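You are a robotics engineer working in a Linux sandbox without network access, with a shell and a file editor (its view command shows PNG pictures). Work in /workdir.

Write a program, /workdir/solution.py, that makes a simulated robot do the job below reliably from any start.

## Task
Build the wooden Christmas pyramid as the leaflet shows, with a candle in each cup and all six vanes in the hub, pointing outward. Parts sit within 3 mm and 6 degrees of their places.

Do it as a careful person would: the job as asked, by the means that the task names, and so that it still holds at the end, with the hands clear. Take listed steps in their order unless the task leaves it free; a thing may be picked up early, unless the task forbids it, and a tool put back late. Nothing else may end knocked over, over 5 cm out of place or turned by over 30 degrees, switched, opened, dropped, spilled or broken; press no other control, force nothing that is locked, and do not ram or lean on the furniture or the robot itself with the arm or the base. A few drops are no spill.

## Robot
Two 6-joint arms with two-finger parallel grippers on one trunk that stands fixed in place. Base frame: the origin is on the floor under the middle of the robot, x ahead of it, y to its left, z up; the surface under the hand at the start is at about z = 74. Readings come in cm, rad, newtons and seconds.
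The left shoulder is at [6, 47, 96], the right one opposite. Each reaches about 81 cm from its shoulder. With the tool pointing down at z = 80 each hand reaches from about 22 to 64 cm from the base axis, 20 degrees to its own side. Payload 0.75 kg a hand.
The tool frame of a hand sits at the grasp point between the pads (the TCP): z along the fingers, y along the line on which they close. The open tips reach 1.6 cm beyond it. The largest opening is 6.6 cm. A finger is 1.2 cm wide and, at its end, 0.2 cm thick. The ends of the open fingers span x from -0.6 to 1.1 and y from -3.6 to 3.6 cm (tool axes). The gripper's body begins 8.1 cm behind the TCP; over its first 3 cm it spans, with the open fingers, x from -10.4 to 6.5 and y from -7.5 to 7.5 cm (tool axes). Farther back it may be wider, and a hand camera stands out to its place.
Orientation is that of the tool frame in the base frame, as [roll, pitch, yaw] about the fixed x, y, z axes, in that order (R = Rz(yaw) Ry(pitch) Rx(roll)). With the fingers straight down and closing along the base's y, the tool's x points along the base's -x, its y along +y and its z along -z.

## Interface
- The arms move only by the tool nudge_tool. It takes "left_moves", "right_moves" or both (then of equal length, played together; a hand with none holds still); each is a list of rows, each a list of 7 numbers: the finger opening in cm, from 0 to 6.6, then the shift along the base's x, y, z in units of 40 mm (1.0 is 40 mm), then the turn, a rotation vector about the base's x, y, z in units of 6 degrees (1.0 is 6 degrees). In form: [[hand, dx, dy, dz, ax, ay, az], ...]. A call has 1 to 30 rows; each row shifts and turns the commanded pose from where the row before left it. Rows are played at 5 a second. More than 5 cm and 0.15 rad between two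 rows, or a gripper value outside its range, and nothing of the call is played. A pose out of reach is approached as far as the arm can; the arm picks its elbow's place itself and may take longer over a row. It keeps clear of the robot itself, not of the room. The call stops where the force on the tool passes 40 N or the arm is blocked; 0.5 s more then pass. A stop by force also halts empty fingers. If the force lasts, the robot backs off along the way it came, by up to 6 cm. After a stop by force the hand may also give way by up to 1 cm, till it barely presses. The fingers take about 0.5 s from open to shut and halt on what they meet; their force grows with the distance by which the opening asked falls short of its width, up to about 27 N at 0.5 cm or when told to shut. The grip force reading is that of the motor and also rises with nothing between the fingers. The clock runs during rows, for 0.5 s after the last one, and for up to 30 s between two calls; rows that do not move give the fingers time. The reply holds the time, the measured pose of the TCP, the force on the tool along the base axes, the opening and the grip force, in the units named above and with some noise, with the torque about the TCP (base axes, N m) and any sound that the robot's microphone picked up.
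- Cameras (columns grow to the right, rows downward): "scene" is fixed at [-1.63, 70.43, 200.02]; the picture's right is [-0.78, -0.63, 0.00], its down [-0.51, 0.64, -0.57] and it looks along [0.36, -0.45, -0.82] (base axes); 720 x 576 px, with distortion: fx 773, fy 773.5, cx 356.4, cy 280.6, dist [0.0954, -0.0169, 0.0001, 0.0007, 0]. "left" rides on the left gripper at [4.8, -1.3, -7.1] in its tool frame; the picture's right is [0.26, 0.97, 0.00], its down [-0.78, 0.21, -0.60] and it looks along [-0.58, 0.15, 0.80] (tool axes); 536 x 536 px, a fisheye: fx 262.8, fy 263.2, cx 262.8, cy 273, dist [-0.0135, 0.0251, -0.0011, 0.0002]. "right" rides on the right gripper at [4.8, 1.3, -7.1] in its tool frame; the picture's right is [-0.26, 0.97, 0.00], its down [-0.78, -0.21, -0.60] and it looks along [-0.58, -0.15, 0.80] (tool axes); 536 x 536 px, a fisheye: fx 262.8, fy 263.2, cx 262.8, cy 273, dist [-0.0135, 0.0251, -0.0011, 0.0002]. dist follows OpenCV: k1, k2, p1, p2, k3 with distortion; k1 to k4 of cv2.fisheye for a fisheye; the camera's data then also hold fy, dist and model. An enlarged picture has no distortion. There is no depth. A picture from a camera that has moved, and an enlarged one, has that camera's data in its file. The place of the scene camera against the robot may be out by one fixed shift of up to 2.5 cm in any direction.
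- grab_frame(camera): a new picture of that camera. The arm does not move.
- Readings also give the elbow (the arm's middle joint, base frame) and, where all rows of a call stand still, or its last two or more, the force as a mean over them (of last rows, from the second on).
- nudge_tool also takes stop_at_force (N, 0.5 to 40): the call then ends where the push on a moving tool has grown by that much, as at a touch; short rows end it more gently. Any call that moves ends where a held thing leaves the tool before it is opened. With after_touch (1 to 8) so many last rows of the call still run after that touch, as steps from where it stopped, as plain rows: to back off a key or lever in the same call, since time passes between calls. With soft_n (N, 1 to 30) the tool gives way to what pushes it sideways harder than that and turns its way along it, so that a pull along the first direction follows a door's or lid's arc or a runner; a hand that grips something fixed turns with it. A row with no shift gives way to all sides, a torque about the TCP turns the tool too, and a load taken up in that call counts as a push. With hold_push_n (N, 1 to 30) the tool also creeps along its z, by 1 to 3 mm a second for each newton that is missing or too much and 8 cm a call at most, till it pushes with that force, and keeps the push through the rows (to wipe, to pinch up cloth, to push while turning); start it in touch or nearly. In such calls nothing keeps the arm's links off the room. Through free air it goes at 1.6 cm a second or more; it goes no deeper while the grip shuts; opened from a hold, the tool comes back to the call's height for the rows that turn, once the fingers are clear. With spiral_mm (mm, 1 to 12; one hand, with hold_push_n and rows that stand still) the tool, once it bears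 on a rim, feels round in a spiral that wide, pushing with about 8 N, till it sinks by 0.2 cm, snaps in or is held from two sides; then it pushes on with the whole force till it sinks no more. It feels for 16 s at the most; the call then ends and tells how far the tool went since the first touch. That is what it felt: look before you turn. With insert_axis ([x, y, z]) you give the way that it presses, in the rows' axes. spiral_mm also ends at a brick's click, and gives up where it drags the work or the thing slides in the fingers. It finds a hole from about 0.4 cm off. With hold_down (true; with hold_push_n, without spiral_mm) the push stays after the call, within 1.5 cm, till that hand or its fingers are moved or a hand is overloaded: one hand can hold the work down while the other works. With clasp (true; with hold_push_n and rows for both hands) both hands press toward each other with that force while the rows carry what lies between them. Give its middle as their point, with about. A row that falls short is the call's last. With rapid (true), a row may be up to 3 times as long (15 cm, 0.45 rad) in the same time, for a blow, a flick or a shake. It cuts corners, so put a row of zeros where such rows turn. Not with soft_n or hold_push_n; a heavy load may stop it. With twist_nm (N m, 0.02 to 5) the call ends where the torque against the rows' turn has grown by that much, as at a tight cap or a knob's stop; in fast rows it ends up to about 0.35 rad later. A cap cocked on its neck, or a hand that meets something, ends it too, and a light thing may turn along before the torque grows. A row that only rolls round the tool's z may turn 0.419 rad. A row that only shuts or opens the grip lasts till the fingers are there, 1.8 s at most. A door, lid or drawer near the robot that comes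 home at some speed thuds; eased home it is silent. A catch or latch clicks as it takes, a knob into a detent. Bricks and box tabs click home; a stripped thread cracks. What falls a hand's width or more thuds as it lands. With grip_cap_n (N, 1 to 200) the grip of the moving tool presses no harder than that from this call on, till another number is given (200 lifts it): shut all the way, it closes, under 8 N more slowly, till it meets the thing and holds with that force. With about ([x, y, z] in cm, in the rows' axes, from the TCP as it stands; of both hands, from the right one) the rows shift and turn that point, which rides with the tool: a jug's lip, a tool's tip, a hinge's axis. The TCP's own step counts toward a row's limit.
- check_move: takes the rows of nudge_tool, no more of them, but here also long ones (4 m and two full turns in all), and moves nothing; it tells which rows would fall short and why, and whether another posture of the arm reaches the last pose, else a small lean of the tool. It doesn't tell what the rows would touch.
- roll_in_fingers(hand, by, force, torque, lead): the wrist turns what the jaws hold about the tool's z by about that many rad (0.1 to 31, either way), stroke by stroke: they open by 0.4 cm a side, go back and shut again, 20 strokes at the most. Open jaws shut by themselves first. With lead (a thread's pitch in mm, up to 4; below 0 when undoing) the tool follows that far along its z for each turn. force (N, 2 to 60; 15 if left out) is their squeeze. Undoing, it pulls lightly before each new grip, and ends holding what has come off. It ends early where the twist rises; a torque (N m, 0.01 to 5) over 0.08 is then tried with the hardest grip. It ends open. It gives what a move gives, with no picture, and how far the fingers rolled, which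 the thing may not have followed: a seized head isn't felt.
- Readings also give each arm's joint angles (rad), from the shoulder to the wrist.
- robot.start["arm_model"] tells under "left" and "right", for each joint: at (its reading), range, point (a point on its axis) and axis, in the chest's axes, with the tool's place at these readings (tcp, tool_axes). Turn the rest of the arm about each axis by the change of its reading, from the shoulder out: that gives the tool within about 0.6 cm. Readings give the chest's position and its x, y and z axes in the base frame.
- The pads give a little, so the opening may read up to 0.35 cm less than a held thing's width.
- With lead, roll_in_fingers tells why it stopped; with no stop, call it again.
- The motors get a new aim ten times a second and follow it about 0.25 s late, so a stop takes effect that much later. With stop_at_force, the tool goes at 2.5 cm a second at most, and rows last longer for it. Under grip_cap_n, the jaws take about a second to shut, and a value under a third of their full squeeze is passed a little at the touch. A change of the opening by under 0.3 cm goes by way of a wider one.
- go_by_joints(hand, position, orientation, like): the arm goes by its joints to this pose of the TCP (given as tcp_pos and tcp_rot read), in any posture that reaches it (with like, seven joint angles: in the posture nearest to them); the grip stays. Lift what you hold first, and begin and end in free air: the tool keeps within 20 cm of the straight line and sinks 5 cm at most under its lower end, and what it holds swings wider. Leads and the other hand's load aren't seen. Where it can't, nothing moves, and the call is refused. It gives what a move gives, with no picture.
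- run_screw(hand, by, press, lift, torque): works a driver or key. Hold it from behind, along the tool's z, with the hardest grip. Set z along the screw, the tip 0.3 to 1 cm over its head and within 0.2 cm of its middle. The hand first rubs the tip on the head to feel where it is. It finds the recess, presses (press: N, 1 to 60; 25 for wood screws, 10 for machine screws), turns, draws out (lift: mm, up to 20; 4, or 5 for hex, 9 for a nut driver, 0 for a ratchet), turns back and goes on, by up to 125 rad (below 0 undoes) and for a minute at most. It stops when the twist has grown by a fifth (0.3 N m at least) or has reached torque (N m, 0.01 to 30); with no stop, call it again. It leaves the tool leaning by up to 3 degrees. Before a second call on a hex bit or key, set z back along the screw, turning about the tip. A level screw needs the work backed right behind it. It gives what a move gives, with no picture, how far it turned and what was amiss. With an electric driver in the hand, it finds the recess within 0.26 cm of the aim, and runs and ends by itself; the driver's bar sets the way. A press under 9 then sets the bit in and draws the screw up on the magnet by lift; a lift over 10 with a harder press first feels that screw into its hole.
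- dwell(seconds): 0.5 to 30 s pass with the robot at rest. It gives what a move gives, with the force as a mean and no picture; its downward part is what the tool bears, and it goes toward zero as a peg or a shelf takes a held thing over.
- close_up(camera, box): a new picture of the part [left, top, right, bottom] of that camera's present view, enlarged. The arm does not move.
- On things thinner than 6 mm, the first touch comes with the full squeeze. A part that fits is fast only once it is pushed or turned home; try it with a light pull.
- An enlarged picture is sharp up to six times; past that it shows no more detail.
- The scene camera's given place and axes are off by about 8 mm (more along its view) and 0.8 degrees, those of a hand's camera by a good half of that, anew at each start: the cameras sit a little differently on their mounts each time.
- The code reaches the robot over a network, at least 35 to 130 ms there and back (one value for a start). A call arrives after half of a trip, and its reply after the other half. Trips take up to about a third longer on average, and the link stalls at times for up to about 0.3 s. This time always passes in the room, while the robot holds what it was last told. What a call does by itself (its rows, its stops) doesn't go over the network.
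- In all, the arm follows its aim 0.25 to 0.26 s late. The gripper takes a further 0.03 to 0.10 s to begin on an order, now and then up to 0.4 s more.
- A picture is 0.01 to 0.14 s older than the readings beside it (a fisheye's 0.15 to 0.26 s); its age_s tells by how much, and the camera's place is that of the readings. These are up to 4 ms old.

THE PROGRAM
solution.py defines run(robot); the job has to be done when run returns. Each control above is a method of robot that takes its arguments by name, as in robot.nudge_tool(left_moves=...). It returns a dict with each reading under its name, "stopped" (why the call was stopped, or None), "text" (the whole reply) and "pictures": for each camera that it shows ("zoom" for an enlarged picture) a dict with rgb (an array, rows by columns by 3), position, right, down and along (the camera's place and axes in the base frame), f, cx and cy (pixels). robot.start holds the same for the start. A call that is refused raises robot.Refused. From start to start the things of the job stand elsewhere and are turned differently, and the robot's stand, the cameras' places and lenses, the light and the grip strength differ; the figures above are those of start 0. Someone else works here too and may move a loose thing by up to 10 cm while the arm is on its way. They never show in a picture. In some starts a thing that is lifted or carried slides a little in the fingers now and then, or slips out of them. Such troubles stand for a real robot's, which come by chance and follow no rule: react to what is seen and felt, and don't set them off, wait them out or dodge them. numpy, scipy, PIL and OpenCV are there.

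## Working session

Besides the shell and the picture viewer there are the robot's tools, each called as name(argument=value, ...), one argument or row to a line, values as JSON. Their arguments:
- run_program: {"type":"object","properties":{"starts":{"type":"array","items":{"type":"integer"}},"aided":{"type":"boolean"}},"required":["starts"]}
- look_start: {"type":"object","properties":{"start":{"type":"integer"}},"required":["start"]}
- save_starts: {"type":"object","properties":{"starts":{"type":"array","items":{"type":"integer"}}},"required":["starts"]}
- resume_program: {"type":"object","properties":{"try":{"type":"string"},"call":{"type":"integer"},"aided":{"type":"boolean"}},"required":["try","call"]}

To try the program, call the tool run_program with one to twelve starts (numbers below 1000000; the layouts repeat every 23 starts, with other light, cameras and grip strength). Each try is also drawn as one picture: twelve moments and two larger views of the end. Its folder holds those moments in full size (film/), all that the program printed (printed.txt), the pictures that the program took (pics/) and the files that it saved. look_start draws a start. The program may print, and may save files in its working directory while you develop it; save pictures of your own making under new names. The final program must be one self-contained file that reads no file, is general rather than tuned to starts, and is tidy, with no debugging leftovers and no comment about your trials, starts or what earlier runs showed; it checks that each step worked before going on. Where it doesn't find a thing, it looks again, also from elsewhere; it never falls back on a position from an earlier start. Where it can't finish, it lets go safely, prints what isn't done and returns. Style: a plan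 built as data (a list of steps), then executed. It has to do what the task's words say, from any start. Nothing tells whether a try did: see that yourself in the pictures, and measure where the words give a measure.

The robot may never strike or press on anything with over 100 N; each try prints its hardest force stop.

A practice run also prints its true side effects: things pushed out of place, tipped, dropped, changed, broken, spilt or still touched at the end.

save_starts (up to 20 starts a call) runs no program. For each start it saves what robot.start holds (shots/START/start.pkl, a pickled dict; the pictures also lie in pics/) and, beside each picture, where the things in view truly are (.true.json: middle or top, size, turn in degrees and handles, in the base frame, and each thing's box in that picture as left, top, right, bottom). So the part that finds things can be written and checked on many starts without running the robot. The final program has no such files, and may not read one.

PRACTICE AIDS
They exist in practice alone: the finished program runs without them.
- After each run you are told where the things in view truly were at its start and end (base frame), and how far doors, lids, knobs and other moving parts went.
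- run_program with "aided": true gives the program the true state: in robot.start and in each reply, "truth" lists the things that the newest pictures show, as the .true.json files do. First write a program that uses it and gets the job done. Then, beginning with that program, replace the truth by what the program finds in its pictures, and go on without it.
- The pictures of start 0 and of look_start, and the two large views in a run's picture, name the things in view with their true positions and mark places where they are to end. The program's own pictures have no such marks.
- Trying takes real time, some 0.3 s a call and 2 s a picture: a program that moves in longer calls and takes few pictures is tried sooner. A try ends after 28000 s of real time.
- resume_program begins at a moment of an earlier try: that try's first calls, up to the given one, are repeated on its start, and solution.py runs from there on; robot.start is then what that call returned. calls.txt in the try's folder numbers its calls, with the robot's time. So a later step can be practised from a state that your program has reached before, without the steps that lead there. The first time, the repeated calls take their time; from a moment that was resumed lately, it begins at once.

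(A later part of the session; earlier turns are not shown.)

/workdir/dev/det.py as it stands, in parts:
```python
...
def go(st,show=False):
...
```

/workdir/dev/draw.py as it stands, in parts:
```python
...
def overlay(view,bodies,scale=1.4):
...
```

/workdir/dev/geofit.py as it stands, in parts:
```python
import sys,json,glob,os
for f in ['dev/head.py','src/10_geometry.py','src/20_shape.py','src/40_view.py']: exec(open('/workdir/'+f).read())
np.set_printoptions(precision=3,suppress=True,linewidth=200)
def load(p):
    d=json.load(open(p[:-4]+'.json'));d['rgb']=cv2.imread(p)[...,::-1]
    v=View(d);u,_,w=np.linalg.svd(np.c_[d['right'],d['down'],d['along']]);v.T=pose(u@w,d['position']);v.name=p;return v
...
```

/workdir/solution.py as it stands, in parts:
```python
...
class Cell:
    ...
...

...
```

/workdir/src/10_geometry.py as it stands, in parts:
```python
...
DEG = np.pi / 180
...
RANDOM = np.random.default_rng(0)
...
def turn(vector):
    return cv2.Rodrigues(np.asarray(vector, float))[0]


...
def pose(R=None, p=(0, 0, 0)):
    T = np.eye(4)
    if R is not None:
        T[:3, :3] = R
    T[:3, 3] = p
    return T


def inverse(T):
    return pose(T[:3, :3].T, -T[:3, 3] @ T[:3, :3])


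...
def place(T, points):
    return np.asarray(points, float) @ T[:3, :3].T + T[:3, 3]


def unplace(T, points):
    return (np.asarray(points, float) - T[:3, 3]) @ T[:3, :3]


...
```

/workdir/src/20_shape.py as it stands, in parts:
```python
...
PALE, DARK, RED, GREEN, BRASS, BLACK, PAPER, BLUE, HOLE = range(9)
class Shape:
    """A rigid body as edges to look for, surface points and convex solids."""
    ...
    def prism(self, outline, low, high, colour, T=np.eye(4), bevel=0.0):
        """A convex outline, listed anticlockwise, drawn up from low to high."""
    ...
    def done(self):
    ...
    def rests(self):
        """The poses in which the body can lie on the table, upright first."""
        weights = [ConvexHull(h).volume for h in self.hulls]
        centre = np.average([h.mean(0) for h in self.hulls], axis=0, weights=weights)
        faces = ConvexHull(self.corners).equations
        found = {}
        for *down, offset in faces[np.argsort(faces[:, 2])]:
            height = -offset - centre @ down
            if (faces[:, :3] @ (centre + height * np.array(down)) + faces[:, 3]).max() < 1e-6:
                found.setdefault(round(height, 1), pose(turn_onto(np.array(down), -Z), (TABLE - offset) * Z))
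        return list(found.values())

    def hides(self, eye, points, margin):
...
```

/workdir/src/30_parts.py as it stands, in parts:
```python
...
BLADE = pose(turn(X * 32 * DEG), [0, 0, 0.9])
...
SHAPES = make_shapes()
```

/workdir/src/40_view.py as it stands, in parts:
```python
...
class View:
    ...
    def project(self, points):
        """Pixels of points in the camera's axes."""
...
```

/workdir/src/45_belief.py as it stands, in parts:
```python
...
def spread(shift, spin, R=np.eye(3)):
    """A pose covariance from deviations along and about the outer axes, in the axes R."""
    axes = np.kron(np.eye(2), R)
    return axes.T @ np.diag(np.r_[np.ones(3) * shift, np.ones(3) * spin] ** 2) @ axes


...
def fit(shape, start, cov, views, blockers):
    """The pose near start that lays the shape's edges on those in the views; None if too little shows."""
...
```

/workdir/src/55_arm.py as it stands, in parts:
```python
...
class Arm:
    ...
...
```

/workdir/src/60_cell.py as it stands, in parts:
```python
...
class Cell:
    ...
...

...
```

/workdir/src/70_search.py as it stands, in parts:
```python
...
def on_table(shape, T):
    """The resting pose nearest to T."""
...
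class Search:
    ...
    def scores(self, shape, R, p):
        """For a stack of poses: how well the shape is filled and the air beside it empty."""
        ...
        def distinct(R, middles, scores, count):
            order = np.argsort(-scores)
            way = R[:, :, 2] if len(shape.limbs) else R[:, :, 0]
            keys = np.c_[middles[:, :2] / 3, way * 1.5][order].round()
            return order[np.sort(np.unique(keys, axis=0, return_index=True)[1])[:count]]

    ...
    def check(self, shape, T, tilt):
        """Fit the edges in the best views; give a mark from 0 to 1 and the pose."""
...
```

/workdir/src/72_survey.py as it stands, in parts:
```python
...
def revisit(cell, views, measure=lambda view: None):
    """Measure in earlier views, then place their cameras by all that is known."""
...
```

```bash
cd /workdir; cat src/55_arm.py src/60_cell.py src/65_route.py
```

```text
# ---------------------------------------------------------------- driving an arm

class Setback(Exception):
    """A step did not work out; it may be tried again."""


class Arm:
    """One arm: the errors of its readings, and moves that make up for its sag and friction."""

    PLAY = np.array([3.8, 10.5, 7.5, 2.5, 2.0, 4.5]) * 1e-3
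    GIVE = np.array([8.0, 2.8, 3.1, 15.0, 14.0, 30.0]) * 1e-3
    WOBBLE = spread(0.06, 0.002)

    def __init__(self, cell, hand):
        self.cell, self.hand, self.parent = cell, hand, None
        self.errors = np.zeros(19)
        self.offsets, self.bending, self.footing, self.wobble = np.split(self.errors, [6, 10, 13])
        deviations = np.r_[0.02, 0.02, 0.02, 0.03, 0.03, 0.045, 0.002, 0.003, 0.01, 0.01, 0.3, 0.3, 0.4]
        cell.belief.add(self, block_diag(np.diag(deviations ** 2), self.WOBBLE))
        self.camera = Frame(cell.belief, self, MOUNTS[hand], spread([0.28, 0.28, 0.55], 0.006))
        self.lens = View(cell.robot.start["pictures"][hand])
        self.q, self.opening = None, WIDE
        self.read(cell.robot.start)
        self.aim = forward(hand, self.q - self.GIVE * gravity(hand, self.q))

    def read(self, reply):
        hand = self.hand
        q = np.delete(reply[hand + "_joint angles"], 2)
        told = pose(Rotation.from_euler("xyz", reply[hand + "_tcp_rot"]).as_matrix(), reply[hand + "_tcp_pos"])
        J = jacobian(hand, q)[:3]
        q = q + J.T @ np.linalg.solve(J @ J.T + 100 * np.eye(3), told[:3, 3] - forward(hand, q)[:3, 3])
        if self.q is not None:
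            keep = np.exp(-max(norm(q - self.q) - 0.003, 0))
            self.wobble *= keep
            self.cell.belief.fade(slice(self.slots.stop - 6, self.slots.stop), keep, (1 - keep ** 2) * self.WOBBLE)
        self.q, self.load, self.width = q, gravity(hand, q), reply[hand + "_gripper_width"]
        self.correct(0)

    def correct(self, step):
        self.errors += step
        bent = self.q + self.offsets + np.r_[0, self.bending, 0] * self.load
        T, self.pivots, self.axes = chain(self.hand, bent)
        self.T = shifted(T, self.footing) @ twist(self.wobble)

    def rates(self):
        screws = np.vstack([np.cross(self.pivots + self.footing, self.axes).T, self.axes.T])
        return np.hstack([screws, (screws * self.load)[:, 1:5], np.eye(6, 3), adjoint(self.T)])

    def readings_for(self, T):
        """The joint readings at which the tool truly has this pose."""
        q = joints_for(self.hand, shifted(T @ inverse(twist(self.wobble)), -self.footing)) - self.offsets
        return q - np.r_[0, self.bending, 0] * gravity(self.hand, q)

    @property
    def held(self):
        return next((thing for thing in self.cell.things if thing.parent is self), None)

    @property
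    def partner(self):
        return self.cell.arms[OTHER[self.hand]]

    @property
    def bodies(self):
        return arm_bodies(self.hand, self.T, self.width)

    def send(self, aims, **options):
        """Play commanded poses as rows; tell why the robot stopped, if it did."""
        rows, last = [], self.aim
        for aim in aims:
            shift, spin = gap(last, aim)
            count = int(max(norm(shift) / 4.8, norm(spin) / 0.145)) + 1
            row = [float(v) for v in (self.opening, *shift / count / 4, *spin / count / (6 * DEG))]
            rows += [row] * count
            last = aim
        for first in range(0, len(rows), 30):
            reply = self.cell.call("nudge_tool", **{self.hand + "_moves": rows[first:first + 30]}, **options)
            if reply["stopped"]:
                self.aim = forward(self.hand, self.q)
                return reply["stopped"]
        self.aim = last
        return None

    def follow(self, poses, free=True):
        """Go through true tool poses. In free air, what is left over corrects the next move."""
        aims, last, lead = [], self.q, np.zeros(6)
        for T in poses:
            q = self.readings_for(T)
            lead = np.clip(lead + (q - last) / 0.001, -1, 1)
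            command = q + lead * self.PLAY - self.GIVE * gravity(self.hand, q)
            aims.append(forward(self.hand, command))
            last = q
        stopped = self.send(aims + aims[-1:])
        if stopped:
            raise Setback(f"the {self.hand} arm stopped: {stopped}")
        if free:
            miss = last - self.q
            self.aim = forward(self.hand, command - (0.5 + 0.45 * ramp(np.abs(miss), 0.004, 0.012)) * miss)

    def glide(self, T, pace=1.0, free=True):
        """A straight move, at so many cm a row."""
        shift, spin = gap(self.T, T)
        count = int(max(norm(shift), 25 * norm(spin)) / pace) + 1
        self.follow([blend(self.T, T, k / count) for k in range(1, count + 1)], free)

    def miss(self, T, point=PINCH):
        return place(T, point) - place(self.T, point)

    def settle(self, T, within, point=PINCH):
        """Correct until a point of the tool is that near its place."""
        for _ in range(10):
            if norm(self.miss(T, point) * [1, 1, 0.5]) < within and norm(gap(self.T, T)[1]) < 0.02:
                break
            self.glide(T)

    def jaws(self, opening):
        self.opening = float(np.clip(opening, 0, WIDE))
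        self.send([self.aim] * 3)


# ---------------------------------------------------------------- the robot with what it knows of the table

GOOD_FIT = 0.42


class Cell:
    def __init__(self, robot):
        self.robot, self.reply = robot, robot.start
        self.belief, self.things, self.table = Belief(), [], None
        self.arms = {hand: Arm(self, hand) for hand in SIDE}

    def call(self, name, **arguments):
        reply = getattr(self.robot, name)(**arguments)
        if "left_tcp_pos" in reply:
            self.reply = reply
            self.recall(reply)
        return reply

    def recall(self, reply):
        for arm in self.arms.values():
            arm.read(reply)

    def all(self, kind):
        return [thing for thing in self.things if thing.kind == kind]

    def bodies(self, without=()):
        return [thing.body for thing in self.things if thing not in without]

    def inland(self, points):
        """How far points lie inside the table's edge."""
        return -(points[..., :2] @ self.table[:, :2].T + self.table[:, 2]).max(-1)

    def picture(self, arm, points=None):
        """The wide view of a hand's camera, or a close-up that takes in the points."""
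        self.call("dwell", seconds=0.5)
        if points is None:
            view = View(self.call("grab_frame", camera=arm.hand)["pictures"][arm.hand])
        else:
            pixels = arm.lens.project(unplace(arm.camera.T, points))
            low, high = np.clip([pixels.min(0), pixels.max(0)], 50, arm.lens.size - 50)
            half = np.clip((high - low).max() / 2 + 12, 45, 190)
            middle = np.clip((low + high) / 2, 40 + half, arm.lens.size - 40 - half)
            box = [int(v) for v in (*(middle - half), *(middle + half))]
            view = View(self.call("close_up", camera=arm.hand, box=box)["pictures"]["zoom"])
        view.arm, view.readings = arm, {key: value for key, value in self.reply.items() if key != "pictures"}
        self.situate(view)
        return view

    def situate(self, view):
        """Give the view its camera's place and the parts of the robot that may show in it."""
        arm = view.arm
        view.T, view.robot = arm.camera.T, finger_bodies(arm.T, arm.width) + arm.partner.bodies

    def measure(self, node, shape, view, blockers, starts=(np.eye(4),)):
        """Fit a shape that rides on the node and, if it fits well, correct the estimate."""
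        self.situate(view)
        rates = self.belief.rates(node, view.arm.camera)
        ray = unplace(node.T, view.T[:3, 3]) - shape.middle
        before = rates @ self.belief.cov @ rates.T + spread(0.008 + 0.0004 * norm(ray), 0.015 / shape.radius)
        before[:3, :3] += np.outer(ray, ray) * 0.003 ** 2
        fits = [(fit(shape, node.T @ start, before, [view], blockers), start) for start in starts]
        found, start = max(fits, key=lambda pair: pair[0].quality if pair[0] else -1)
        if found and found.quality > GOOD_FIT and found.seen > 0.12:
            if len(starts) > 1:
                node.local = node.local @ start
            self.belief.correct(rates, before, found.cov, found.change)
        return found

    def track(self, thing, view, **options):
        """True if the view shows the thing near its place, False if not, None if it can't tell."""
        found = self.measure(thing, thing.shape, view, self.bodies([thing]), **options)
        if found and found.quality > GOOD_FIT and found.seen > 0.12:
            return True
        return False if found and found.seen > 0.3 else None


# ---------------------------------------------------------------- ways through free air

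class Space:
    """The room that the things, the table and the rest of the robot leave to one arm and its load."""

    def __init__(self, arm, without=(), partner=True):
        self.hand = arm.hand
        self.obstacles = arm.cell.bodies([arm.held, *without]) + (arm.partner.bodies if partner else [])

    def room(self, T, opening, load=None, limit=5.0):
        movers = arm_bodies(self.hand, T, opening)[:-1] + ([(load[0], T @ load[1])] if load else [])
        corners = np.vstack([place(at, shape.corners) for shape, at in movers])
        limit = min(limit, corners[:, 2].min() - TABLE, (corners[:, ::2] - BEAM_CORNER).max(1).min())
        return clearance(movers, self.obstacles, limit)


def apart(A, B):
    return norm(A[:3, 3] - B[:3, 3]) + 11 * norm(A[:3, :3] - B[:3, :3])


def swing(hand, a, b, step):
    """Tool poses about a step apart, as the joints turn evenly from a to b."""
    coarse = [forward(hand, q) for q in np.linspace(a, b, 5)]
    count = int(sum(map(apart, coarse, coarse[1:])) / step) + 1
    return [forward(hand, q) for q in np.linspace(a, b, count + 1)[1:]]


def find_route(arm, goal):
    """Postures between which the arm can swing freely to the goal, or None."""
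    hand, space, held = arm.hand, Space(arm), arm.held
    load = held and (held.shape, held.local)
    ends = [(T, space.room(T, arm.width, load)) for T in (arm.T, goal)]

    def passable(a, b):
        poses, k = swing(hand, a, b, 1.0), 0
        while k < len(poses):
            room = space.room(poses[k], arm.width, load, 7.0)
            need = min(2.5, *(min(0.7 * r, r - 0.1) + 0.12 * norm(poses[k][:3, 3] - T[:3, 3]) for T, r in ends))
            if room < need:
                return False
            k += max(1, int(room - need + 1))
        return True

    trees = [[[joints_for(hand, T)]] for T, _ in ends]
    if passable(trees[0][0][0], trees[1][0][0]):
        return trees[0][0] + trees[1][0]
    for attempt in range(160):
        mine, theirs = trees[attempt % 2], trees[1 - attempt % 2]
        branch = mine[-1] if attempt < 10 else mine[RANDOM.integers(len(mine))]
        T = forward(hand, branch[-1])
        q = joints_for(hand, shifted(T, 4 * Z - 2.5 * T[:3, 2]))
        if attempt >= 10:
            towards = (q, PARK, theirs[-1][-1])[RANDOM.integers(3)]
            q = branch[-1] + RANDOM.uniform(0.1, 1) * (towards - branch[-1] + RANDOM.normal(0, 0.2, 6))
        q = np.clip(q, LOW, HIGH)
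        if passable(branch[-1], q):
            mine.append(branch + [q])
            for other in sorted(theirs, key=lambda path: norm(path[-1] - q))[:2]:
                if passable(q, other[-1]):
                    return (mine[-1] + other[::-1])[::-1 if attempt % 2 else 1]
    return None


def travel(arm, goal):
    route = find_route(arm, goal)
    if route is None:
        raise Setback(f"no free way for the {arm.hand} arm")
    poses = [T for a, b in zip(route, route[1:]) for T in swing(arm.hand, a, b, 0.5)]
    rows, k = [], 0
    while k < len(poses):
        rows.append(poses[k])
        k += int(min(6 if arm.held else 8, 1.7 * np.sqrt(min(k + 1, len(poses) - k))))
    arm.follow(rows + [goal])


def park(arm):
    goal = forward(arm.hand, PARK)
    if apart(arm.T, goal) > 5:
        travel(arm, goal)
```

```bash
cd /workdir; cat src/70_search.py src/72_survey.py dev/lib.py dev/draw.py dev/rec.py dev/det.py dev/det2.py
```

```text
# ---------------------------------------------------------------- finding things

def on_table(shape, T):
    """The resting pose nearest to T."""
    rest = min(shape.rests, key=lambda rest: abs(place(rest, shape.middle)[2] - place(T, shape.middle)[2])
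               + 3 * (abs(rest[2, 2] - T[2, 2]) if len(shape.limbs) else norm(rest[2, :3] - T[2, :3])))
    M = T[:3, :3] @ rest[:3, :3].T
    if len(shape.limbs) and abs(rest[2, 2]) < 0.99:
        M = np.outer(T[:3, 2], rest[:3, 2])
    rest = pose(about_z(np.arctan2(M[1, 0] - M[0, 1], M[0, 0] + M[1, 1]))) @ rest
    return shifted(rest, (place(T, shape.middle) - place(rest, shape.middle)) * [1, 1, 0])


class Search:
    """Looks in a set of views for things that the known ones do not explain."""

    CORNER, CELL, COUNTS = np.array([14, -84, TABLE]), 0.4, np.array([230, 420, 70])

    def __init__(self, views, known):
        self.views, self.known, self.grids = views, known, {}
        self.masks = [view.uncovered(known + view.robot) for view in views]
        self.floor = self.CORNER + np.stack(np.meshgrid(range(92), range(168), 0, indexing="ij"), -1)[:, :, 0]

    def votes(self, points, colour):
        """How many views show the colour at each point, and how many see the point at all."""
        yes, every = np.zeros((2, *points.shape[:-1]), np.float32)
        for view, mask in zip(self.views, self.masks):
            pixels = view.project(unplace(view.T, points).astype(np.float32))
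            u, v = np.moveaxis(np.clip(pixels + 0.5, 0, view.size - 1).astype(int), -1, 0)
            sees = view.holds(pixels) & mask[v, u]
            yes += sees * view.materials[colour][v, u] / 255
            every += sees
        return yes, every

    def filled(self, points, colour):
        """From 0 to 1: how surely there is something of this colour at each point."""
        if colour not in self.grids:
            self.grids[colour] = np.full(self.COUNTS.prod(), -1, np.int8)
        grid = self.grids[colour]
        cells = np.moveaxis(((points - self.CORNER) / self.CELL).astype(int), -1, 0)
        cells = np.ravel_multi_index(tuple(cells), self.COUNTS, mode="clip")
        new = np.unique(cells[grid[cells] < 0])
        yes, every = self.votes(self.CORNER + (np.c_[np.unravel_index(new, self.COUNTS)] + 0.5) * self.CELL, colour)
        grid[new] = 100 * (yes + 0.1) / (3 * every - 2 * yes + 0.5)
        return grid[cells] / 100 * (points[..., 2] > TABLE - 0.3)

    def table_outline(self):
        yes, every = self.votes(self.floor, BLUE)
        blue = cv2.morphologyEx((yes > 0.5 * every).astype(np.uint8), cv2.MORPH_OPEN, np.ones((2, 2)))
        labels = cv2.connectedComponents(cv2.dilate(blue, np.ones((3, 3))))[1] * blue
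        top = labels == np.bincount(labels[labels > 0], minlength=1).argmax()
        return ConvexHull(self.floor[top][:, :2]).equations

    def scores(self, shape, R, p):
        """For a stack of poses: how well the shape is filled and the air beside it empty."""
        skin = shape.skin[np.random.default_rng(0).permutation(len(shape.skin))]
        kinds = skin[:, 6] * 2 + (np.abs(skin[:, 5]) > 0.7)
        skin = np.vstack([skin[kinds == kind][:40] for kind in np.unique(kinds)])
        total = 0
        for colour in np.unique(skin[:, 6]).astype(int):
            points, normals = np.split(skin[skin[:, 6] == colour, :6], 2, axis=1)
            air = points + (0.7 + shape.radius / 25) * normals
            inner, outer = (np.swapaxes(R @ v.T, 1, 2) + p[:, None] for v in (points - 0.12 * normals, air))
            weights = (shape.distances(air) > 0.4) * (1.01 - (R[:, 2] @ normals.T) ** 2)
            total = total + self.filled(inner, colour).mean(1) - 2 * (inner[..., 2] < TABLE - 0.3).mean(1)
            total = total - 0.7 * (self.filled(outer, colour) * weights).sum(1) / weights.sum(1)
        return total

    def guesses(self, shape, seeds, tilt):
        """Poses that score well, best first, from random trials that lean by about tilt."""
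        def jolt(count, size):
            return Rotation.from_rotvec(RANDOM.normal(0, 1, (count, 3)) * size).as_matrix()

        def distinct(R, middles, scores, count):
            order = np.argsort(-scores)
            way = R[:, :, 2] if len(shape.limbs) else R[:, :, 0]
            keys = np.c_[middles[:, :2] / 3, way * 1.5][order].round()
            return order[np.sort(np.unique(keys, axis=0, return_index=True)[1])[:count]]

        count = int(np.clip(30 * len(seeds), 1500, 5000))
        rests = np.array(shape.rests if shape.portable else shape.rests[:1])
        rests = rests[RANDOM.integers(len(rests), size=count)]
        R = jolt(count, [tilt, tilt, 0]) @ jolt(count, 9 * Z) @ rests[:, :3, :3]
        hits = shape.skin[RANDOM.integers(len(shape.skin), size=count), :3]
        middles = seeds[RANDOM.integers(len(seeds), size=count)] + (R @ (shape.middle - hits)[..., None])[..., 0]
        middles[:, 2] = rests[:, 2, :3] @ shape.middle + rests[:, 2, 3] + RANDOM.uniform(0, 5 * tilt, count)
        best = distinct(R, middles, self.scores(shape, R, middles - R @ shape.middle), 40)
        R, middles = R[best], middles[best]
        for size in np.geomspace(1, 0.15, 16 if tilt else 8):
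            size = size * (np.arange(20 * len(R)) % 20 > 0)[:, None] * [1, 1, 1]
            R = jolt(len(size), size * [tilt / 2, tilt / 2, 0.3]) @ R.repeat(20, 0)
            middles = middles.repeat(20, 0) + RANDOM.normal(0, size * [1, 1, tilt] * (0.4 + shape.radius / 12))
            scores = self.scores(shape, R, middles - R @ shape.middle)
            best = scores.reshape(-1, 20).argmax(1) + np.arange(0, len(R), 20)
            R, middles, scores = R[best], middles[best], scores[best]
        return [pose(R[k], middles[k] - R[k] @ shape.middle) for k in distinct(R, middles, scores, 5) if scores[k] > 0.1]

    def check(self, shape, T, tilt):
        """Fit the edges in the best views; give a mark from 0 to 1 and the pose."""
        def worth(pair):
            view, mask = pair
            pixels = view.project(unplace(view.T, place(T, shape.cloud)))
            u, v = pixels[view.holds(pixels)].astype(int).T
            return -mask[v, u].sum() / norm(view.T[:3, 3] - T[:3, 3])

        views = [view for view, _ in sorted(zip(self.views, self.masks), key=worth)[:4]]
        size = 0.3 + shape.radius / 40
        cov = spread([size, size, 0.05 + 0.7 * tilt], [0.008 + 0.3 * tilt] * 2 + [0.7 / shape.radius], T[:3, :3])
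        about = adjoint(pose(p=shape.middle))
        found = fit(shape, T, about @ cov @ about.T, views, self.known)
        if found is None or found.seen < 0.25 or clearance([(shape, found.T)], self.known, 0) < -shape.nesting:
            return 0, T
        return found.quality, found.T

    def find(self, shape, allowed, likely=()):
        """The best mark and pose for a thing of this shape over the allowed part of the table."""
        found = [(0, None)] + [self.check(shape, T, 0) for T in likely
                               if self.scores(shape, T[None, :3, :3], T[None, :3, 3])[0] > 0.05]
        spots = self.floor[allowed(self.floor)]
        spots = np.vstack([spots + 0.9 * Z, spots + [0.5, 0.5, 2.0], spots + [0.5, 0, 3.5]])
        seeds = spots[self.filled(spots, shape.colour) > 0.45]
        for tilt in (0, 0.6)[:1 + shape.portable] if len(seeds) else ():
            for T in self.guesses(shape, seeds, tilt) if max(mark for mark, _ in found) < 0.72 else ():
                if max(mark for mark, _ in found) < 0.8:
                    mark, T = self.check(shape, T, tilt)
                    found.append((mark - 0.08 * tilt, T))
        return max(found, key=lambda pair: pair[0])


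STATIONS = [(34, 14, 103, -15, 0), (46, 12, 105, -45, 15), (50, 30, 104, -25, 10),
            (50, 48, 104, -10, 5), (36, 54, 103, 15, -5), (33, 34, 102, -60, 0)]
KIT = ["fir", "crossbar", "spindle", "rack", "holder", *["candle"] * 4, "hub", "stand", *["vane"] * 6, "leaflet"]
FOUND = 0.45


def station(hand, x, y, z, yaw, lean):
    R = about_z(-SIDE[hand] * yaw * DEG) @ about_y(np.pi - lean * DEG)
    return pose(R, [x, -SIDE[hand] * y, z])


def overview(arm, stray=0.0):
    """Wide views from above one arm's half of the table."""
    park(arm.partner)
    views = []
    for numbers in STATIONS:
        T = station(arm.hand, *(numbers + stray * RANDOM.uniform(-1, 1, 5) * [6, 7, 0, 40, 10]))
        if slack(joints_for(arm.hand, T)) > 0 and find_route(arm, T):
            travel(arm, T)
            views.append(arm.cell.picture(arm))
    return views


def revisit(cell, views, measure=lambda view: None):
    """Measure in earlier views, then place their cameras by all that is known."""
    for action in (measure, cell.situate):
        for view in views:
            cell.recall(view.readings)
            action(view)
    cell.recall(cell.reply)


def usual_places(cell, kind):
    """The free holes in the block in which parts of this kind come."""
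    block, holes = HOMES.get(kind, (None, []))
    places = [thing.T @ hole for thing in cell.all(block) for hole in holes]
    return [T for T in places if all(norm(T[:3, 3] - thing.T[:3, 3]) > 1 for thing in cell.all(kind))]


def discover(cell, thing, views, near=None):
    """Look for a thing in the views and, if it is there, add it to the known ones."""
    def allowed(points):
        return (cell.inland(points) > 0) & (near is None or norm((points - near)[..., :2], axis=-1) < 22)

    mark, T = Search(views, cell.bodies()).find(thing.shape, allowed, usual_places(cell, thing.kind))
    if mark > FOUND:
        thing.lay(T, 0.4)
        cell.things.append(thing)
        revisit(cell, views, lambda view: cell.track(thing, view))
    return mark > FOUND


def find_base(cell, views):
    """Find the base in a single view, then bring all views into agreement on it."""
    cell.table = Search(views, []).table_outline()
    base, best = Thing(cell.belief, "base"), (0, None)
    for view in sorted(views, key=lambda view: abs(view.T[1, 3]))[:6]:
        if best[0] < 0.65:
            found = Search([view], []).find(base.shape, lambda points: cell.inland(points) > 0)
            best = max(best, found, key=lambda pair: pair[0])
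    if best[0] > FOUND:
        base.lay(best[1], 2.0)
        cell.things.append(base)
        views.sort(key=lambda view: norm(view.T[:3, 3] - base.middle))
        revisit(cell, views, lambda view: cell.track(base, view))
        cell.table = Search(views, cell.bodies()).table_outline()
    return best[0] > FOUND


def survey(cell):
    """Learn where the cameras sit, how the readings err and where everything lies."""
    views, missing = [], [Thing(cell.belief, kind) for kind in KIT]
    for arm in cell.arms.values():
        arm.glide(shifted(arm.T, Z * max(0.5, 103 - arm.T[2, 3])), 2)
    for stray in (0, 1, 1):
        fresh = []
        for arm in cell.arms.values():
            own = overview(arm, stray)
            for shape, T in finger_bodies(np.eye(4), WIDE):
                finger = Frame(cell.belief, arm, T, spread(0.03, 0.004))
                revisit(cell, own, lambda view: cell.measure(finger, shape, view, []))
            fresh += own
        views = fresh + views[:6]
        revisit(cell, views, lambda view: [cell.track(thing, view) for thing in cell.things])
        if cell.things or find_base(cell, views):
            missing = [thing for thing in missing if not discover(cell, thing, views)]
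        if not any(thing.shape.portable for thing in missing):
            break
    return missing


import glob,os,sys,pickle,json,time
os.environ.setdefault('OPENBLAS_NUM_THREADS','1')
for _f in sorted(glob.glob('/workdir/src/*.py')): exec(compile(open(_f).read(),_f,'exec'))
np.set_printoptions(precision=3,suppress=True,linewidth=200)
KIND={'pyramid base':'base','small red candle':'candle','carousel spindle':'spindle','turned fir':'fir','red crossbar':'crossbar','fan hub':'hub','fan vane':'vane','candle block':'holder','vane block':'rack','spindle block':'stand','pyramid leaflet':'leaflet'}
def overlay(view,bodies,scale=1.4):
    im=cv2.resize(np.ascontiguousarray(view.rgb[...,::-1].astype(np.uint8)),None,fx=scale,fy=scale,interpolation=cv2.INTER_CUBIC)
    robot=view.robot;view.robot=[];every=bodies+robot
    for k,(s,T) in enumerate(every):
        px=edges_in_view(s,T,view,every[:k]+every[k+1:])[0][0]
        for p in px: cv2.circle(im,tuple((((p+.5)*scale-.5)*8).round().astype(int)),6,(0,255,0) if k<len(bodies) else (0,255,255),-1,cv2.LINE_AA,3)
    view.robot=robot
    return im
import pickle,time
DOWN=np.diag([-1.,1,-1])
STATIONS=[(34,14,103,-15,0),(46,12,105,-45,15),(50,30,104,-25,10),(50,48,104,-10,5),(36,54,103,15,-5),(33,34,102,-60,0)]
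def run(robot):
    cell=Cell(robot);log=[];truth={}
    def keep(r,h,key):
        p=dict(r['pictures'][key]);log.append((h,p,{k:v for k,v in cell.reply.items() if k not in('pictures','truth')}))
        for t in r['truth']: truth[t['name'],tuple(t['centre'])]=t
    for arm in cell.arms.values():
        arm.glide(shifted(arm.T,Z*max(0.5,103-arm.T[2,3])),2)
    for h,arm in cell.arms.items():
        park(arm.partner);s=-SIDE[h]
        for x,y,z,yaw,lean in STATIONS:
            travel(arm,pose(turn(Z*s*yaw*DEG)@turn(-Y*lean*DEG)@DOWN,[x,s*y,z]));cell.call('dwell',seconds=.5)
            keep(cell.call('grab_frame',camera=h),h,h)
    pickle.dump((robot.start,log,list(truth.values())),open('log.pkl','wb'))
    print([t for t in truth.values() if 'leaflet' in t['name']][:1],len(truth),'cpu',time.process_time())
exec(open('/workdir/dev/lib.py').read())
exec(open('/workdir/dev/draw.py').read())
class Fake:
    def __init__(s,start): s.start=start
Arm.glide=lambda *a:None
MARK=[];_find=Search.find
def find(s,shape,*a):
    r=_find(s,shape,*a);MARK.append((shape,r));return r
Search.find=find
def go(st,show=False):
    global overview
    start,log,truth=pickle.load(open(f'/workdir/runs/017_start{st}/log.pkl','rb'));t0=time.time();MARK.clear()
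    cell=Cell(Fake(start));views=[]
    for h,p,r in log:
        v=View(p);v.arm=cell.arms[h];v.readings=r;views.append(v)
    def overview(arm,stray):
        if stray: raise Setback
        return [v for v in views if v.arm is arm]
    try: survey(cell)
    except Setback: print('INCOMPLETE')
    out=[];E=[]
    for t in cell.things:
        E.append(min([t.middle-u['centre'] for u in truth if KIND[u['name']]==t.kind!='leaflet'],key=norm,default=np.full(3,np.nan)))
    med=np.nanmedian(E,0)
    for t,e in zip(cell.things,E):
        m=min([r for s,r in MARK if s is t.shape and r[1] is not None],key=lambda r:norm(r[1][:3,3]-t.T[:3,3]))[0];e=norm(e-med)
        out.append(f"{t.kind[:3]} {m*100:.0f}/{e*10:.0f}"+'!!'*int(e>.4))
    print(st,med.round(2),' '.join(out),'%.1fs'%(time.time()-t0),[(k,round(float(r[0]),2)) for s,r in MARK for k in SHAPES if SHAPES[k] is s and r[0]<FOUND])
    if show:
        ims=[overlay(views[i],cell.bodies(),1.2) for i in (1,5,8,11)];cv2.imwrite('/workdir/m.png',np.vstack([np.hstack(ims[:2]),np.hstack(ims[2:])]))
    pickle.dump(([(t.kind,t.T) for t in cell.things],cell.table),open(f'/workdir/dev/world{st}.pkl','wb'))
    return cell
if __name__=='__main__':
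    for st in sys.argv[1:]: go(st,len(sys.argv)==2)
exec(open('/workdir/dev/det.py').read().split("if __name__")[0])
CH=[];_ck=Search.check
def ck(s,shape,T,tilt):
    r=_ck(s,shape,T,tilt);CH.append((s,shape,T,tilt,r));return r
Search.check=ck
ims=[]
for st in sys.argv[1:]:
    CH.clear();cell=go(st);truth=pickle.load(open(f'/workdir/runs/017_start{st}/log.pkl','rb'))[2]
    for u in truth:
        k=KIND[u['name']]
        if k!='leaflet' and min([norm(t.middle-u['centre']) for t in cell.all(k)],default=9)>1.3:
            print('  lost',k,u['centre'],u['yaw'],u['tilt'],'inland %.1f'%cell.inland(np.array(u['centre'])));S=[c[0] for c in CH if c[1] is SHAPES[k]][-1]
            for s,sh,T,tilt,r in CH:
                if s is S: print('    ',tilt,place(T,sh.middle).round(1),'yaw %.0f tilt %.0f'%(np.arctan2(T[1,0],T[0,0])/DEG,angle(T[:3,2],Z)/DEG),'score %.2f mark %.2f'%(s.scores(sh,T[None,:3,:3],T[None,:3,3])[0],r[0]))
            vs=[v for v in S.views if v.holds(v.project(unplace(v.T,u['centre'])),20) and not concealed(v.robot,v.T[:3,3],np.array([u['centre']]))[0]];print('   views',len(vs))
            for v in sorted(vs,key=lambda v:norm(v.T[:3,3]-u['centre']))[:2]:
                p=v.project(unplace(v.T,u['centre']))*2;ims.append(cv2.getRectSubPix(overlay(v,cell.bodies(),2),(260,260),tuple(p)))
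ims+=[0*ims[0]]*(-len(ims)%6)
cv2.imwrite('/workdir/m.png',np.vstack([np.hstack(ims[i:i+6]) for i in range(0,len(ims),6)]))
```

View /workdir/start0/pics/000_scene.png

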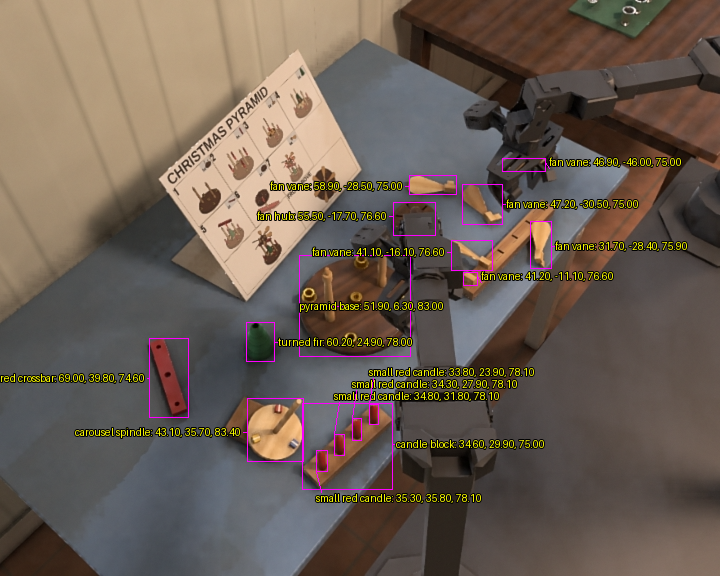

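```bash
cd /workdir; cat > /tmp/r.py <<'E'
exec(open('/workdir/dev/lib.py').read())
for k in ('vane','hub','candle','fir','crossbar','spindle'):
    print(k)
    for r in SHAPES[k].rests: print('  ',r[2,:3],r[2,3]-74, place(r,SHAPES[k].middle)[2]-74)
import collections
C=collections.defaultdict(list)
for s in range(23):
    seen={}
    for f in glob.glob(f'shots/{s}/pics/*.true.json'):
        d=json.load(open(f))
        for t in (d if isinstance(d,list) else d['things']): seen[t['name'],tuple(t['centre'])]=t
    for t in seen.values(): C[t['name']].append(round(t.get('tilt',0)))
for k,v in C.items(): print(k,sorted(collections.Counter(v).items()))
E
python3 /tmp/r.py; ls runs/017_start0 runs/017_start0/* | head -40
```

```text
vane
   [ 0.098 -0.971  0.217] 0.656566215166535 1.0886770656370999
   [1. 0. 0.] 0.9000000000000057 5.050000000000182
   [0.151 0.989 0.   ] 0.7140487223964129 1.3399639883773204
   [-0.1    0.527 -0.844] 1.8084830157999505 1.2994958090864372
hub
   [0. 0. 1.] 0.0 2.5999999999999943
   [ 0.991 -0.131  0.   ] 4.560646362319531 4.5606463623236095
   [-0.471 -0.362 -0.804] 4.4203084208032095 2.328938394683064
   [-0. -0. -1.] 5.200000000000003 2.6000000000000085
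candle
   [0. 0. 1.] 0.0 3.5999999999999943
   [0.588 0.809 0.   ] 0.6562289962436552 0.6562289962493111
   [-0. -0. -1.] 7.200000000000003 3.6000000000000085
fir
   [0. 0. 1.] 0.0 4.0
   [ 0.934  0.304 -0.187] 2.5936305521506284 1.84618658900186
   [-0. -0. -1.] 8.0 4.0
crossbar
   [0. 0. 1.] 0.0 0.5999999999999943
   [0. 1. 0.] 1.2999999999999972 1.300000000000935
   [1. 0. 0.] 8.0 8.000000000000938
spindle
   [0. 0. 1.] 0.0 9.900000000000006
   [-0.    -0.339  0.941] 0.11589758558535834 9.431445737705957
   [ 0.77   0.591 -0.24 ] 5.185705111341008 2.813865246965662
   [-0. -0. -1.] 19.799999999999997 9.899999999999991
pyramid base [(0, 23)]
small red candle [(0, 92)]
carousel spindle [(0, 14), (20, 9)]
turned fir [(0, 23)]
red crossbar [(0, 23)]
fan hub [(0, 23)]
fan vane [(2, 26), (17, 1), (25, 1), (30, 1), (31, 1), (32, 2), (76, 105), (148, 1)]
candle block [(0, 12)]
vane block [(0, 10)]
spindle block [(0, 1)]
runs/017_start0/calls.txt
runs/017_start0/film.png
runs/017_start0/log.pkl
runs/017_start0/printed.txt
runs/017_start0/solution.py

runs/017_start0:
calls.txt
film
film.png
log.pkl
pics
printed.txt
solution.py

runs/017_start0/film:
00_0s.png
01_7s.png
02_13s.png
03_19s.png
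04_26s.png
05_32s.png
06_41s.png
07_46s.png
08_54s.png
09_59s.png
10_65s.png
11_65s.png

runs/017_start0/pics:
000_left.json
000_left.png
000_right.json
000_right.png
000_scene.json
000_scene.png
007_left.json
007_left.png
011_left.json
011_left.png
```

```bash
cd /workdir; python3 - <<'E'
import re
def sub(f,a,b):
    s=open(f).read(); assert s.count(a)==1,(f,a,s.count(a)); open(f,'w').write(s.replace(a,b))
open('dev/ed.py','w').write('''def sub(f,a,b):
    f='/workdir/src/'+f+'.py' if '/' not in f else f
    s=open(f).read(); assert s.count(a)==1,(f,a[:60],s.count(a)); open(f,'w').write(s.replace(a,b))
''')
sub('src/20_shape.py',"        return list(found.values())\n","        return [T for k, (height, T) in enumerate(found.items()) if k == 0 or height < min(found) + 2.5]\n")
sub('src/70_search.py',"""            way = R[:, :, 2] if len(shape.limbs) else R[:, :, 0]
            keys = np.c_[middles[:, :2] / 3, way * 1.5][order].round()
            return order[np.sort(np.unique(keys, axis=0, return_index=True)[1])[:count]]
""","""            keys, kept = np.c_[middles[:, :2] / 3, R[:, :, 2] if len(shape.limbs) else R[:, :, 0]], []
            while len(order) and len(kept) < count:
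                kept.append(order[0])
                order = order[norm(keys[order] - keys[order[0]], axis=1) > 1]
            return kept

        def judged(R, middles):
            return self.scores(shape, R, middles - R @ shape.middle) - 0.1 * tilt * (middles[:, 2] - level)
""")
sub('src/70_search.py',"""        middles[:, 2] = rests[:, 2, :3] @ shape.middle + rests[:, 2, 3] + RANDOM.uniform(0, 5 * tilt, count)
        best = distinct(R, middles, self.scores(shape, R, middles - R @ shape.middle), 40)
""","""        middles[:, 2] = rests[:, 2, :3] @ shape.middle + rests[:, 2, 3] + RANDOM.uniform(0, 4 * tilt, count)
        level = middles[:, 2].mean()
        best = distinct(R, middles, judged(R, middles), 40)
""")
sub('src/70_search.py',"            scores = self.scores(shape, R, middles - R @ shape.middle)\n","            scores = judged(R, middles)\n")
sub('src/70_search.py',"""                if max(mark for mark, _ in found) < 0.8:
                    mark, T = self.check(shape, T, tilt)
                    found.append((mark - 0.08 * tilt, T))
""","""                for twin in lookalikes(shape, T) if max(mark for mark, _ in found) < 0.72 else ():
                    mark, twin = self.check(shape, twin if tilt else on_table(shape, twin), tilt)
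                    found.append((mark - 0.08 * tilt, twin))
""")
sub('src/70_search.py',"""class Search:
""","""def lookalikes(shape, T):
    \"\"\"Poses with much the same outline: a vane may be rolled about its length.\"\"\"
    rolls = np.arange(4 if shape is SHAPES["vane"] else 1) * 90 * DEG
    return [T @ BLADE @ pose(turn(X * roll)) @ inverse(BLADE) for roll in rolls]


class Search:
""")
E
python3 dev/det.py 0 1 2 3 4 > /tmp/a & python3 dev/det.py 6 8 13 14 19; wait; cat /tmp/a; python3 dev/det.py 0 >/dev/null
```

```text
6 [ 0.3  -0.34 -0.  ] bas 65/1 fir 67/3 cro 88/3 spi 84/5!! rac 68/6!! hol 77/2 can 88/7!! can 76/1 can 81/2 can 78/1 hub 78/3 sta 90/3 van 84/4!! van 81/3 van 78/3 van 81/4!! van 84/1 van 62/6!! lea 48/nan 10.5s []
8 [-0.26 -0.09  0.02] bas 73/0 fir 68/1 cro 90/3 spi 86/2 rac 74/3 hol 75/2 can 86/2 can 74/2 can 71/3 can 71/1 hub 74/1 sta 94/2 van 76/1 van 79/1 van 78/2 van 76/2 van 78/1 van 77/2 9.2s [('leaflet', 0.31)]
INCOMPLETE
13 [0.41 0.51 0.  ] bas 59/1 fir 66/0 cro 90/3 rac 71/2 hol 73/2 can 87/4 can 77/2 can 71/4 can 71/2 hub 80/3 sta 81/3 van 83/4 van 83/2 van 81/2 van 73/3 van 74/6!! 13.8s [('spindle', 0.29), ('vane', 0.38), ('leaflet', 0.17)]
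14 [-0.42  0.4   0.  ] bas 71/1 fir 62/4 cro 92/2 spi 85/4!! rac 75/2 hol 75/2 can 86/6!! can 84/3 can 60/4!! can 59/8!! hub 79/3 sta 82/5!! van 83/4 van 82/5!! van 83/3 van 79/5!! van 76/6!! van 82/2 8.1s [('leaflet', 0.43)]
19 [0.48 0.15 0.  ] bas 75/1 fir 63/1 cro 83/2 spi 80/2 rac 67/1 hol 69/1 can 79/2 can 76/1 can 67/2 can 60/2 hub 77/2 sta 89/3 van 80/1 van 75/1 van 73/3 van 82/2 van 77/2 van 70/3 11.0s [('leaflet', 0.39)]
0 [-0.45  0.06  0.02] bas 81/1 fir 73/1 cro 92/2 spi 85/1 rac 60/0 hol 76/1 can 84/1 can 82/2 can 74/2 can 74/3 hub 80/2 sta 83/2 van 85/1 van 84/1 van 85/2 van 79/1 van 75/1 van 67/1 lea 57/nan 12.1s []
1 [-0.12 -0.45 -0.  ] bas 70/1 fir 69/1 cro 71/1 spi 72/5!! rac 56/0 hol 68/1 can 91/2 can 81/3 can 64/1 can 63/0 hub 77/1 van 82/1 van 79/1 van 77/1 van 77/1 van 78/1 van 68/1 12.6s [('base', 0.1), ('stand', 0.33), ('leaflet', 0.24)]
2 [ 0.26 -0.02  0.  ] bas 68/1 fir 74/1 cro 89/2 spi 82/2 rac 74/2 hol 76/0 can 88/1 can 86/2 can 85/4!! can 88/3 hub 81/1 sta 90/2 van 80/2 van 80/1 van 78/1 van 74/1 van 77/2 van 73/1 7.8s [('leaflet', 0.21)]
3 [-0.63  0.17  0.03] bas 76/1 fir 69/1 cro 82/1 spi 84/3 rac 69/2 hol 77/2 can 91/2 can 74/2 can 90/2 can 59/2 hub 83/3 sta 90/2 van 77/2 van 79/2 van 80/2 van 76/2 van 76/3 van 77/3 lea 47/nan 8.5s []
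INCOMPLETE
4 [0.49 0.32 0.  ] bas 70/1 fir 69/0 cro 87/1 spi 83/2 rac 60/2 hol 70/1 can 76/2 can 74/2 can 66/3 can 67/13!! hub 80/3 sta 84/1 van 78/4 van 79/3 van 73/5!! van 79/2 van 67/3 13.8s [('base', 0.39), ('vane', 0.33), ('leaflet', 0.39)]
```

View /workdir/m.png

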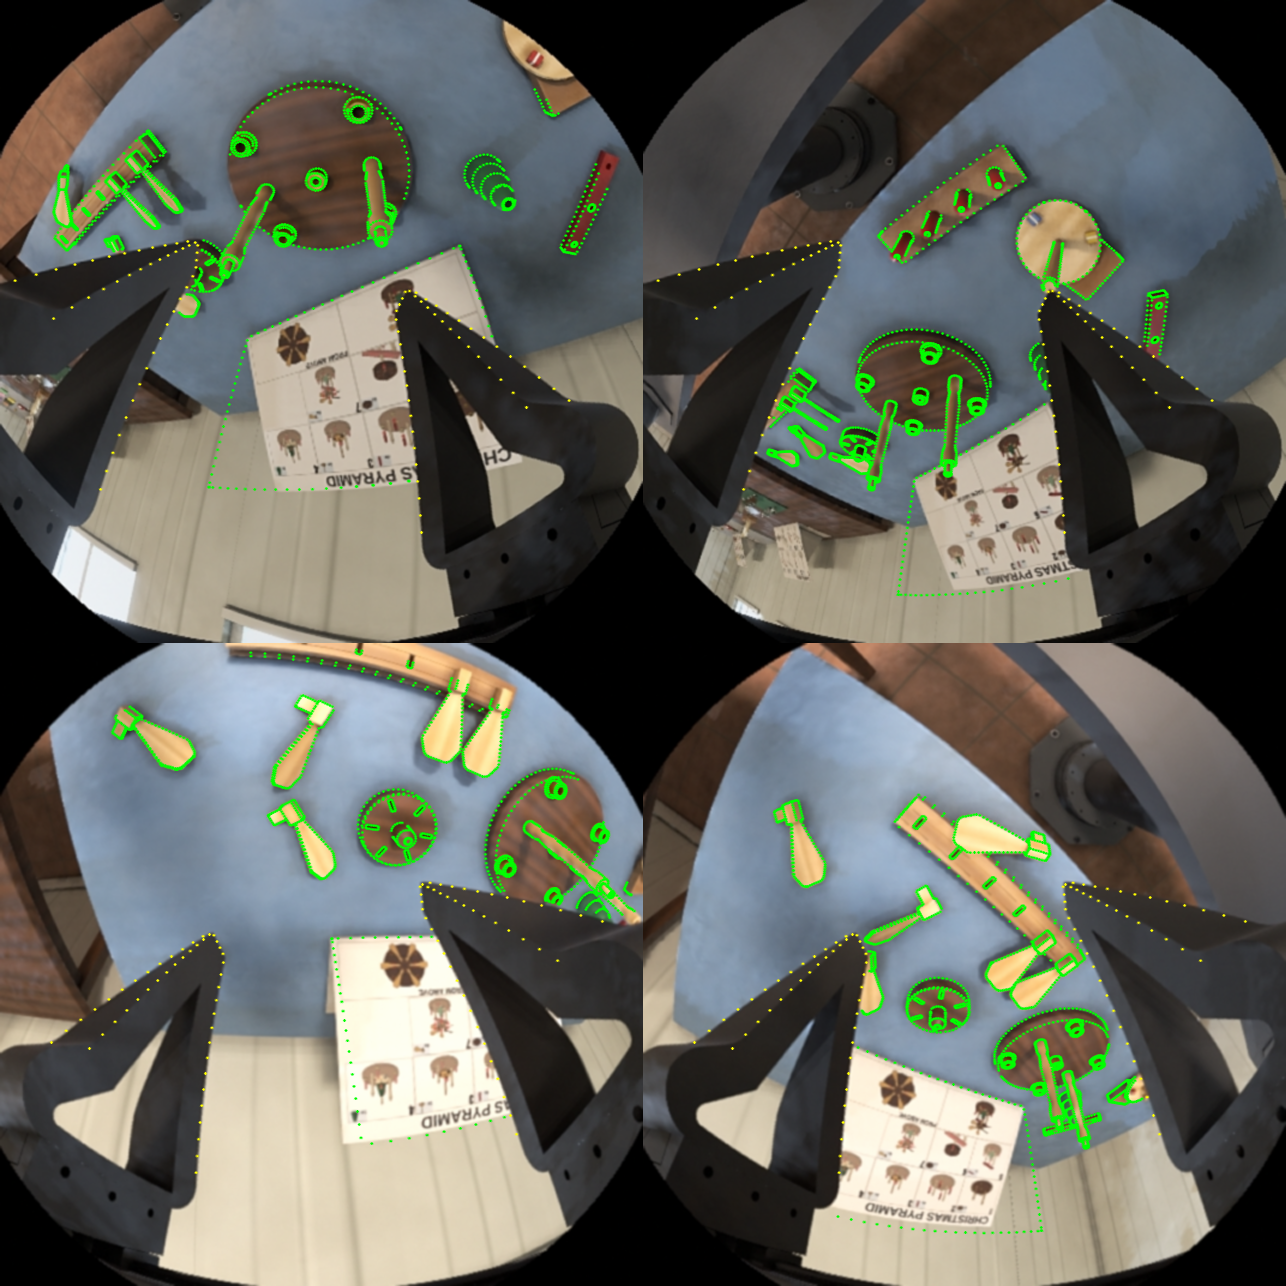

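```bash
cd /workdir; cat > /tmp/r.py <<'E'
exec(open('/workdir/dev/det.py').read().split("if __name__")[0])
V=[];_S=Search.__init__
def S(s,views,known): V[:]=views;_S(s,views,known)
Search.__init__=S
for st in (0,6):
    cell=go(st);revisit(cell,V)
    L=cell.all('leaflet')[0]
    for lean in (46,48,50,52,54,56):
      for H in (29.7,):
        sh=Shape().prism([(0,-21),(H,-21),(H,21),(0,21)],0,.1,PAPER,pose(turn(-Y*lean*DEG))).done()
        f=fit(sh,L.T,spread([1,1,.3],[.002,.002,.04]),V,cell.bodies([L]));print(lean,H,'%.2f'%f.quality,f.T[:3,3])
    r=cell.all('rack')[0]
    ims=[]
    for v in sorted(V,key=lambda v:norm(v.T[:3,3]-r.middle))[:4]:
        p=v.project(unplace(v.T,r.middle))*2;ims.append(cv2.getRectSubPix(overlay(v,[r.body],2),(560,560),tuple(p)))
cv2.imwrite('m.png',np.vstack([np.hstack(ims[:2]),np.hstack(ims[2:])]))
print([t for t in pickle.load(open('runs/017_start6/log.pkl','rb'))[2] if 'block' in t['name']])
E
python3 /tmp/r.py
```

```text
0 [-0.45  0.06  0.02] bas 81/1 fir 73/1 cro 92/2 spi 85/1 rac 60/0 hol 76/1 can 84/1 can 82/2 can 74/2 can 74/3 hub 80/2 sta 83/2 van 85/1 van 84/1 van 85/2 van 79/1 van 75/1 van 67/1 lea 57/nan 11.4s []
46 29.7 0.41 [71.326 -1.729 74.332]
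48 29.7 0.42 [71.441 -1.735 74.202]
50 29.7 0.44 [71.021 -1.693 74.669]
52 29.7 0.47 [71.435 -1.683 74.213]
54 29.7 0.48 [71.747 -1.675 73.874]
56 29.7 0.52 [72.004 -1.68  73.602]
INCOMPLETE
6 [ 0.27 -0.2  -0.  ] bas 76/1 fir 69/2 cro 86/3 spi 84/4 rac 64/5!! hol 79/1 can 89/6!! can 86/1 can 81/1 can 80/1 hub 78/2 sta 92/3 van 83/4 van 81/3 van 79/2 van 81/4 van 83/1 11.3s [('base', 0.16), ('vane', 0.4), ('leaflet', 0.17)]Traceback (most recent call last):
  File "/tmp/r.py", line 7, in <module>
    L=cell.all('leaflet')[0]
      ~~~~~~~~~~~~~~~~~~~^^^
IndexError: list index out of range
```

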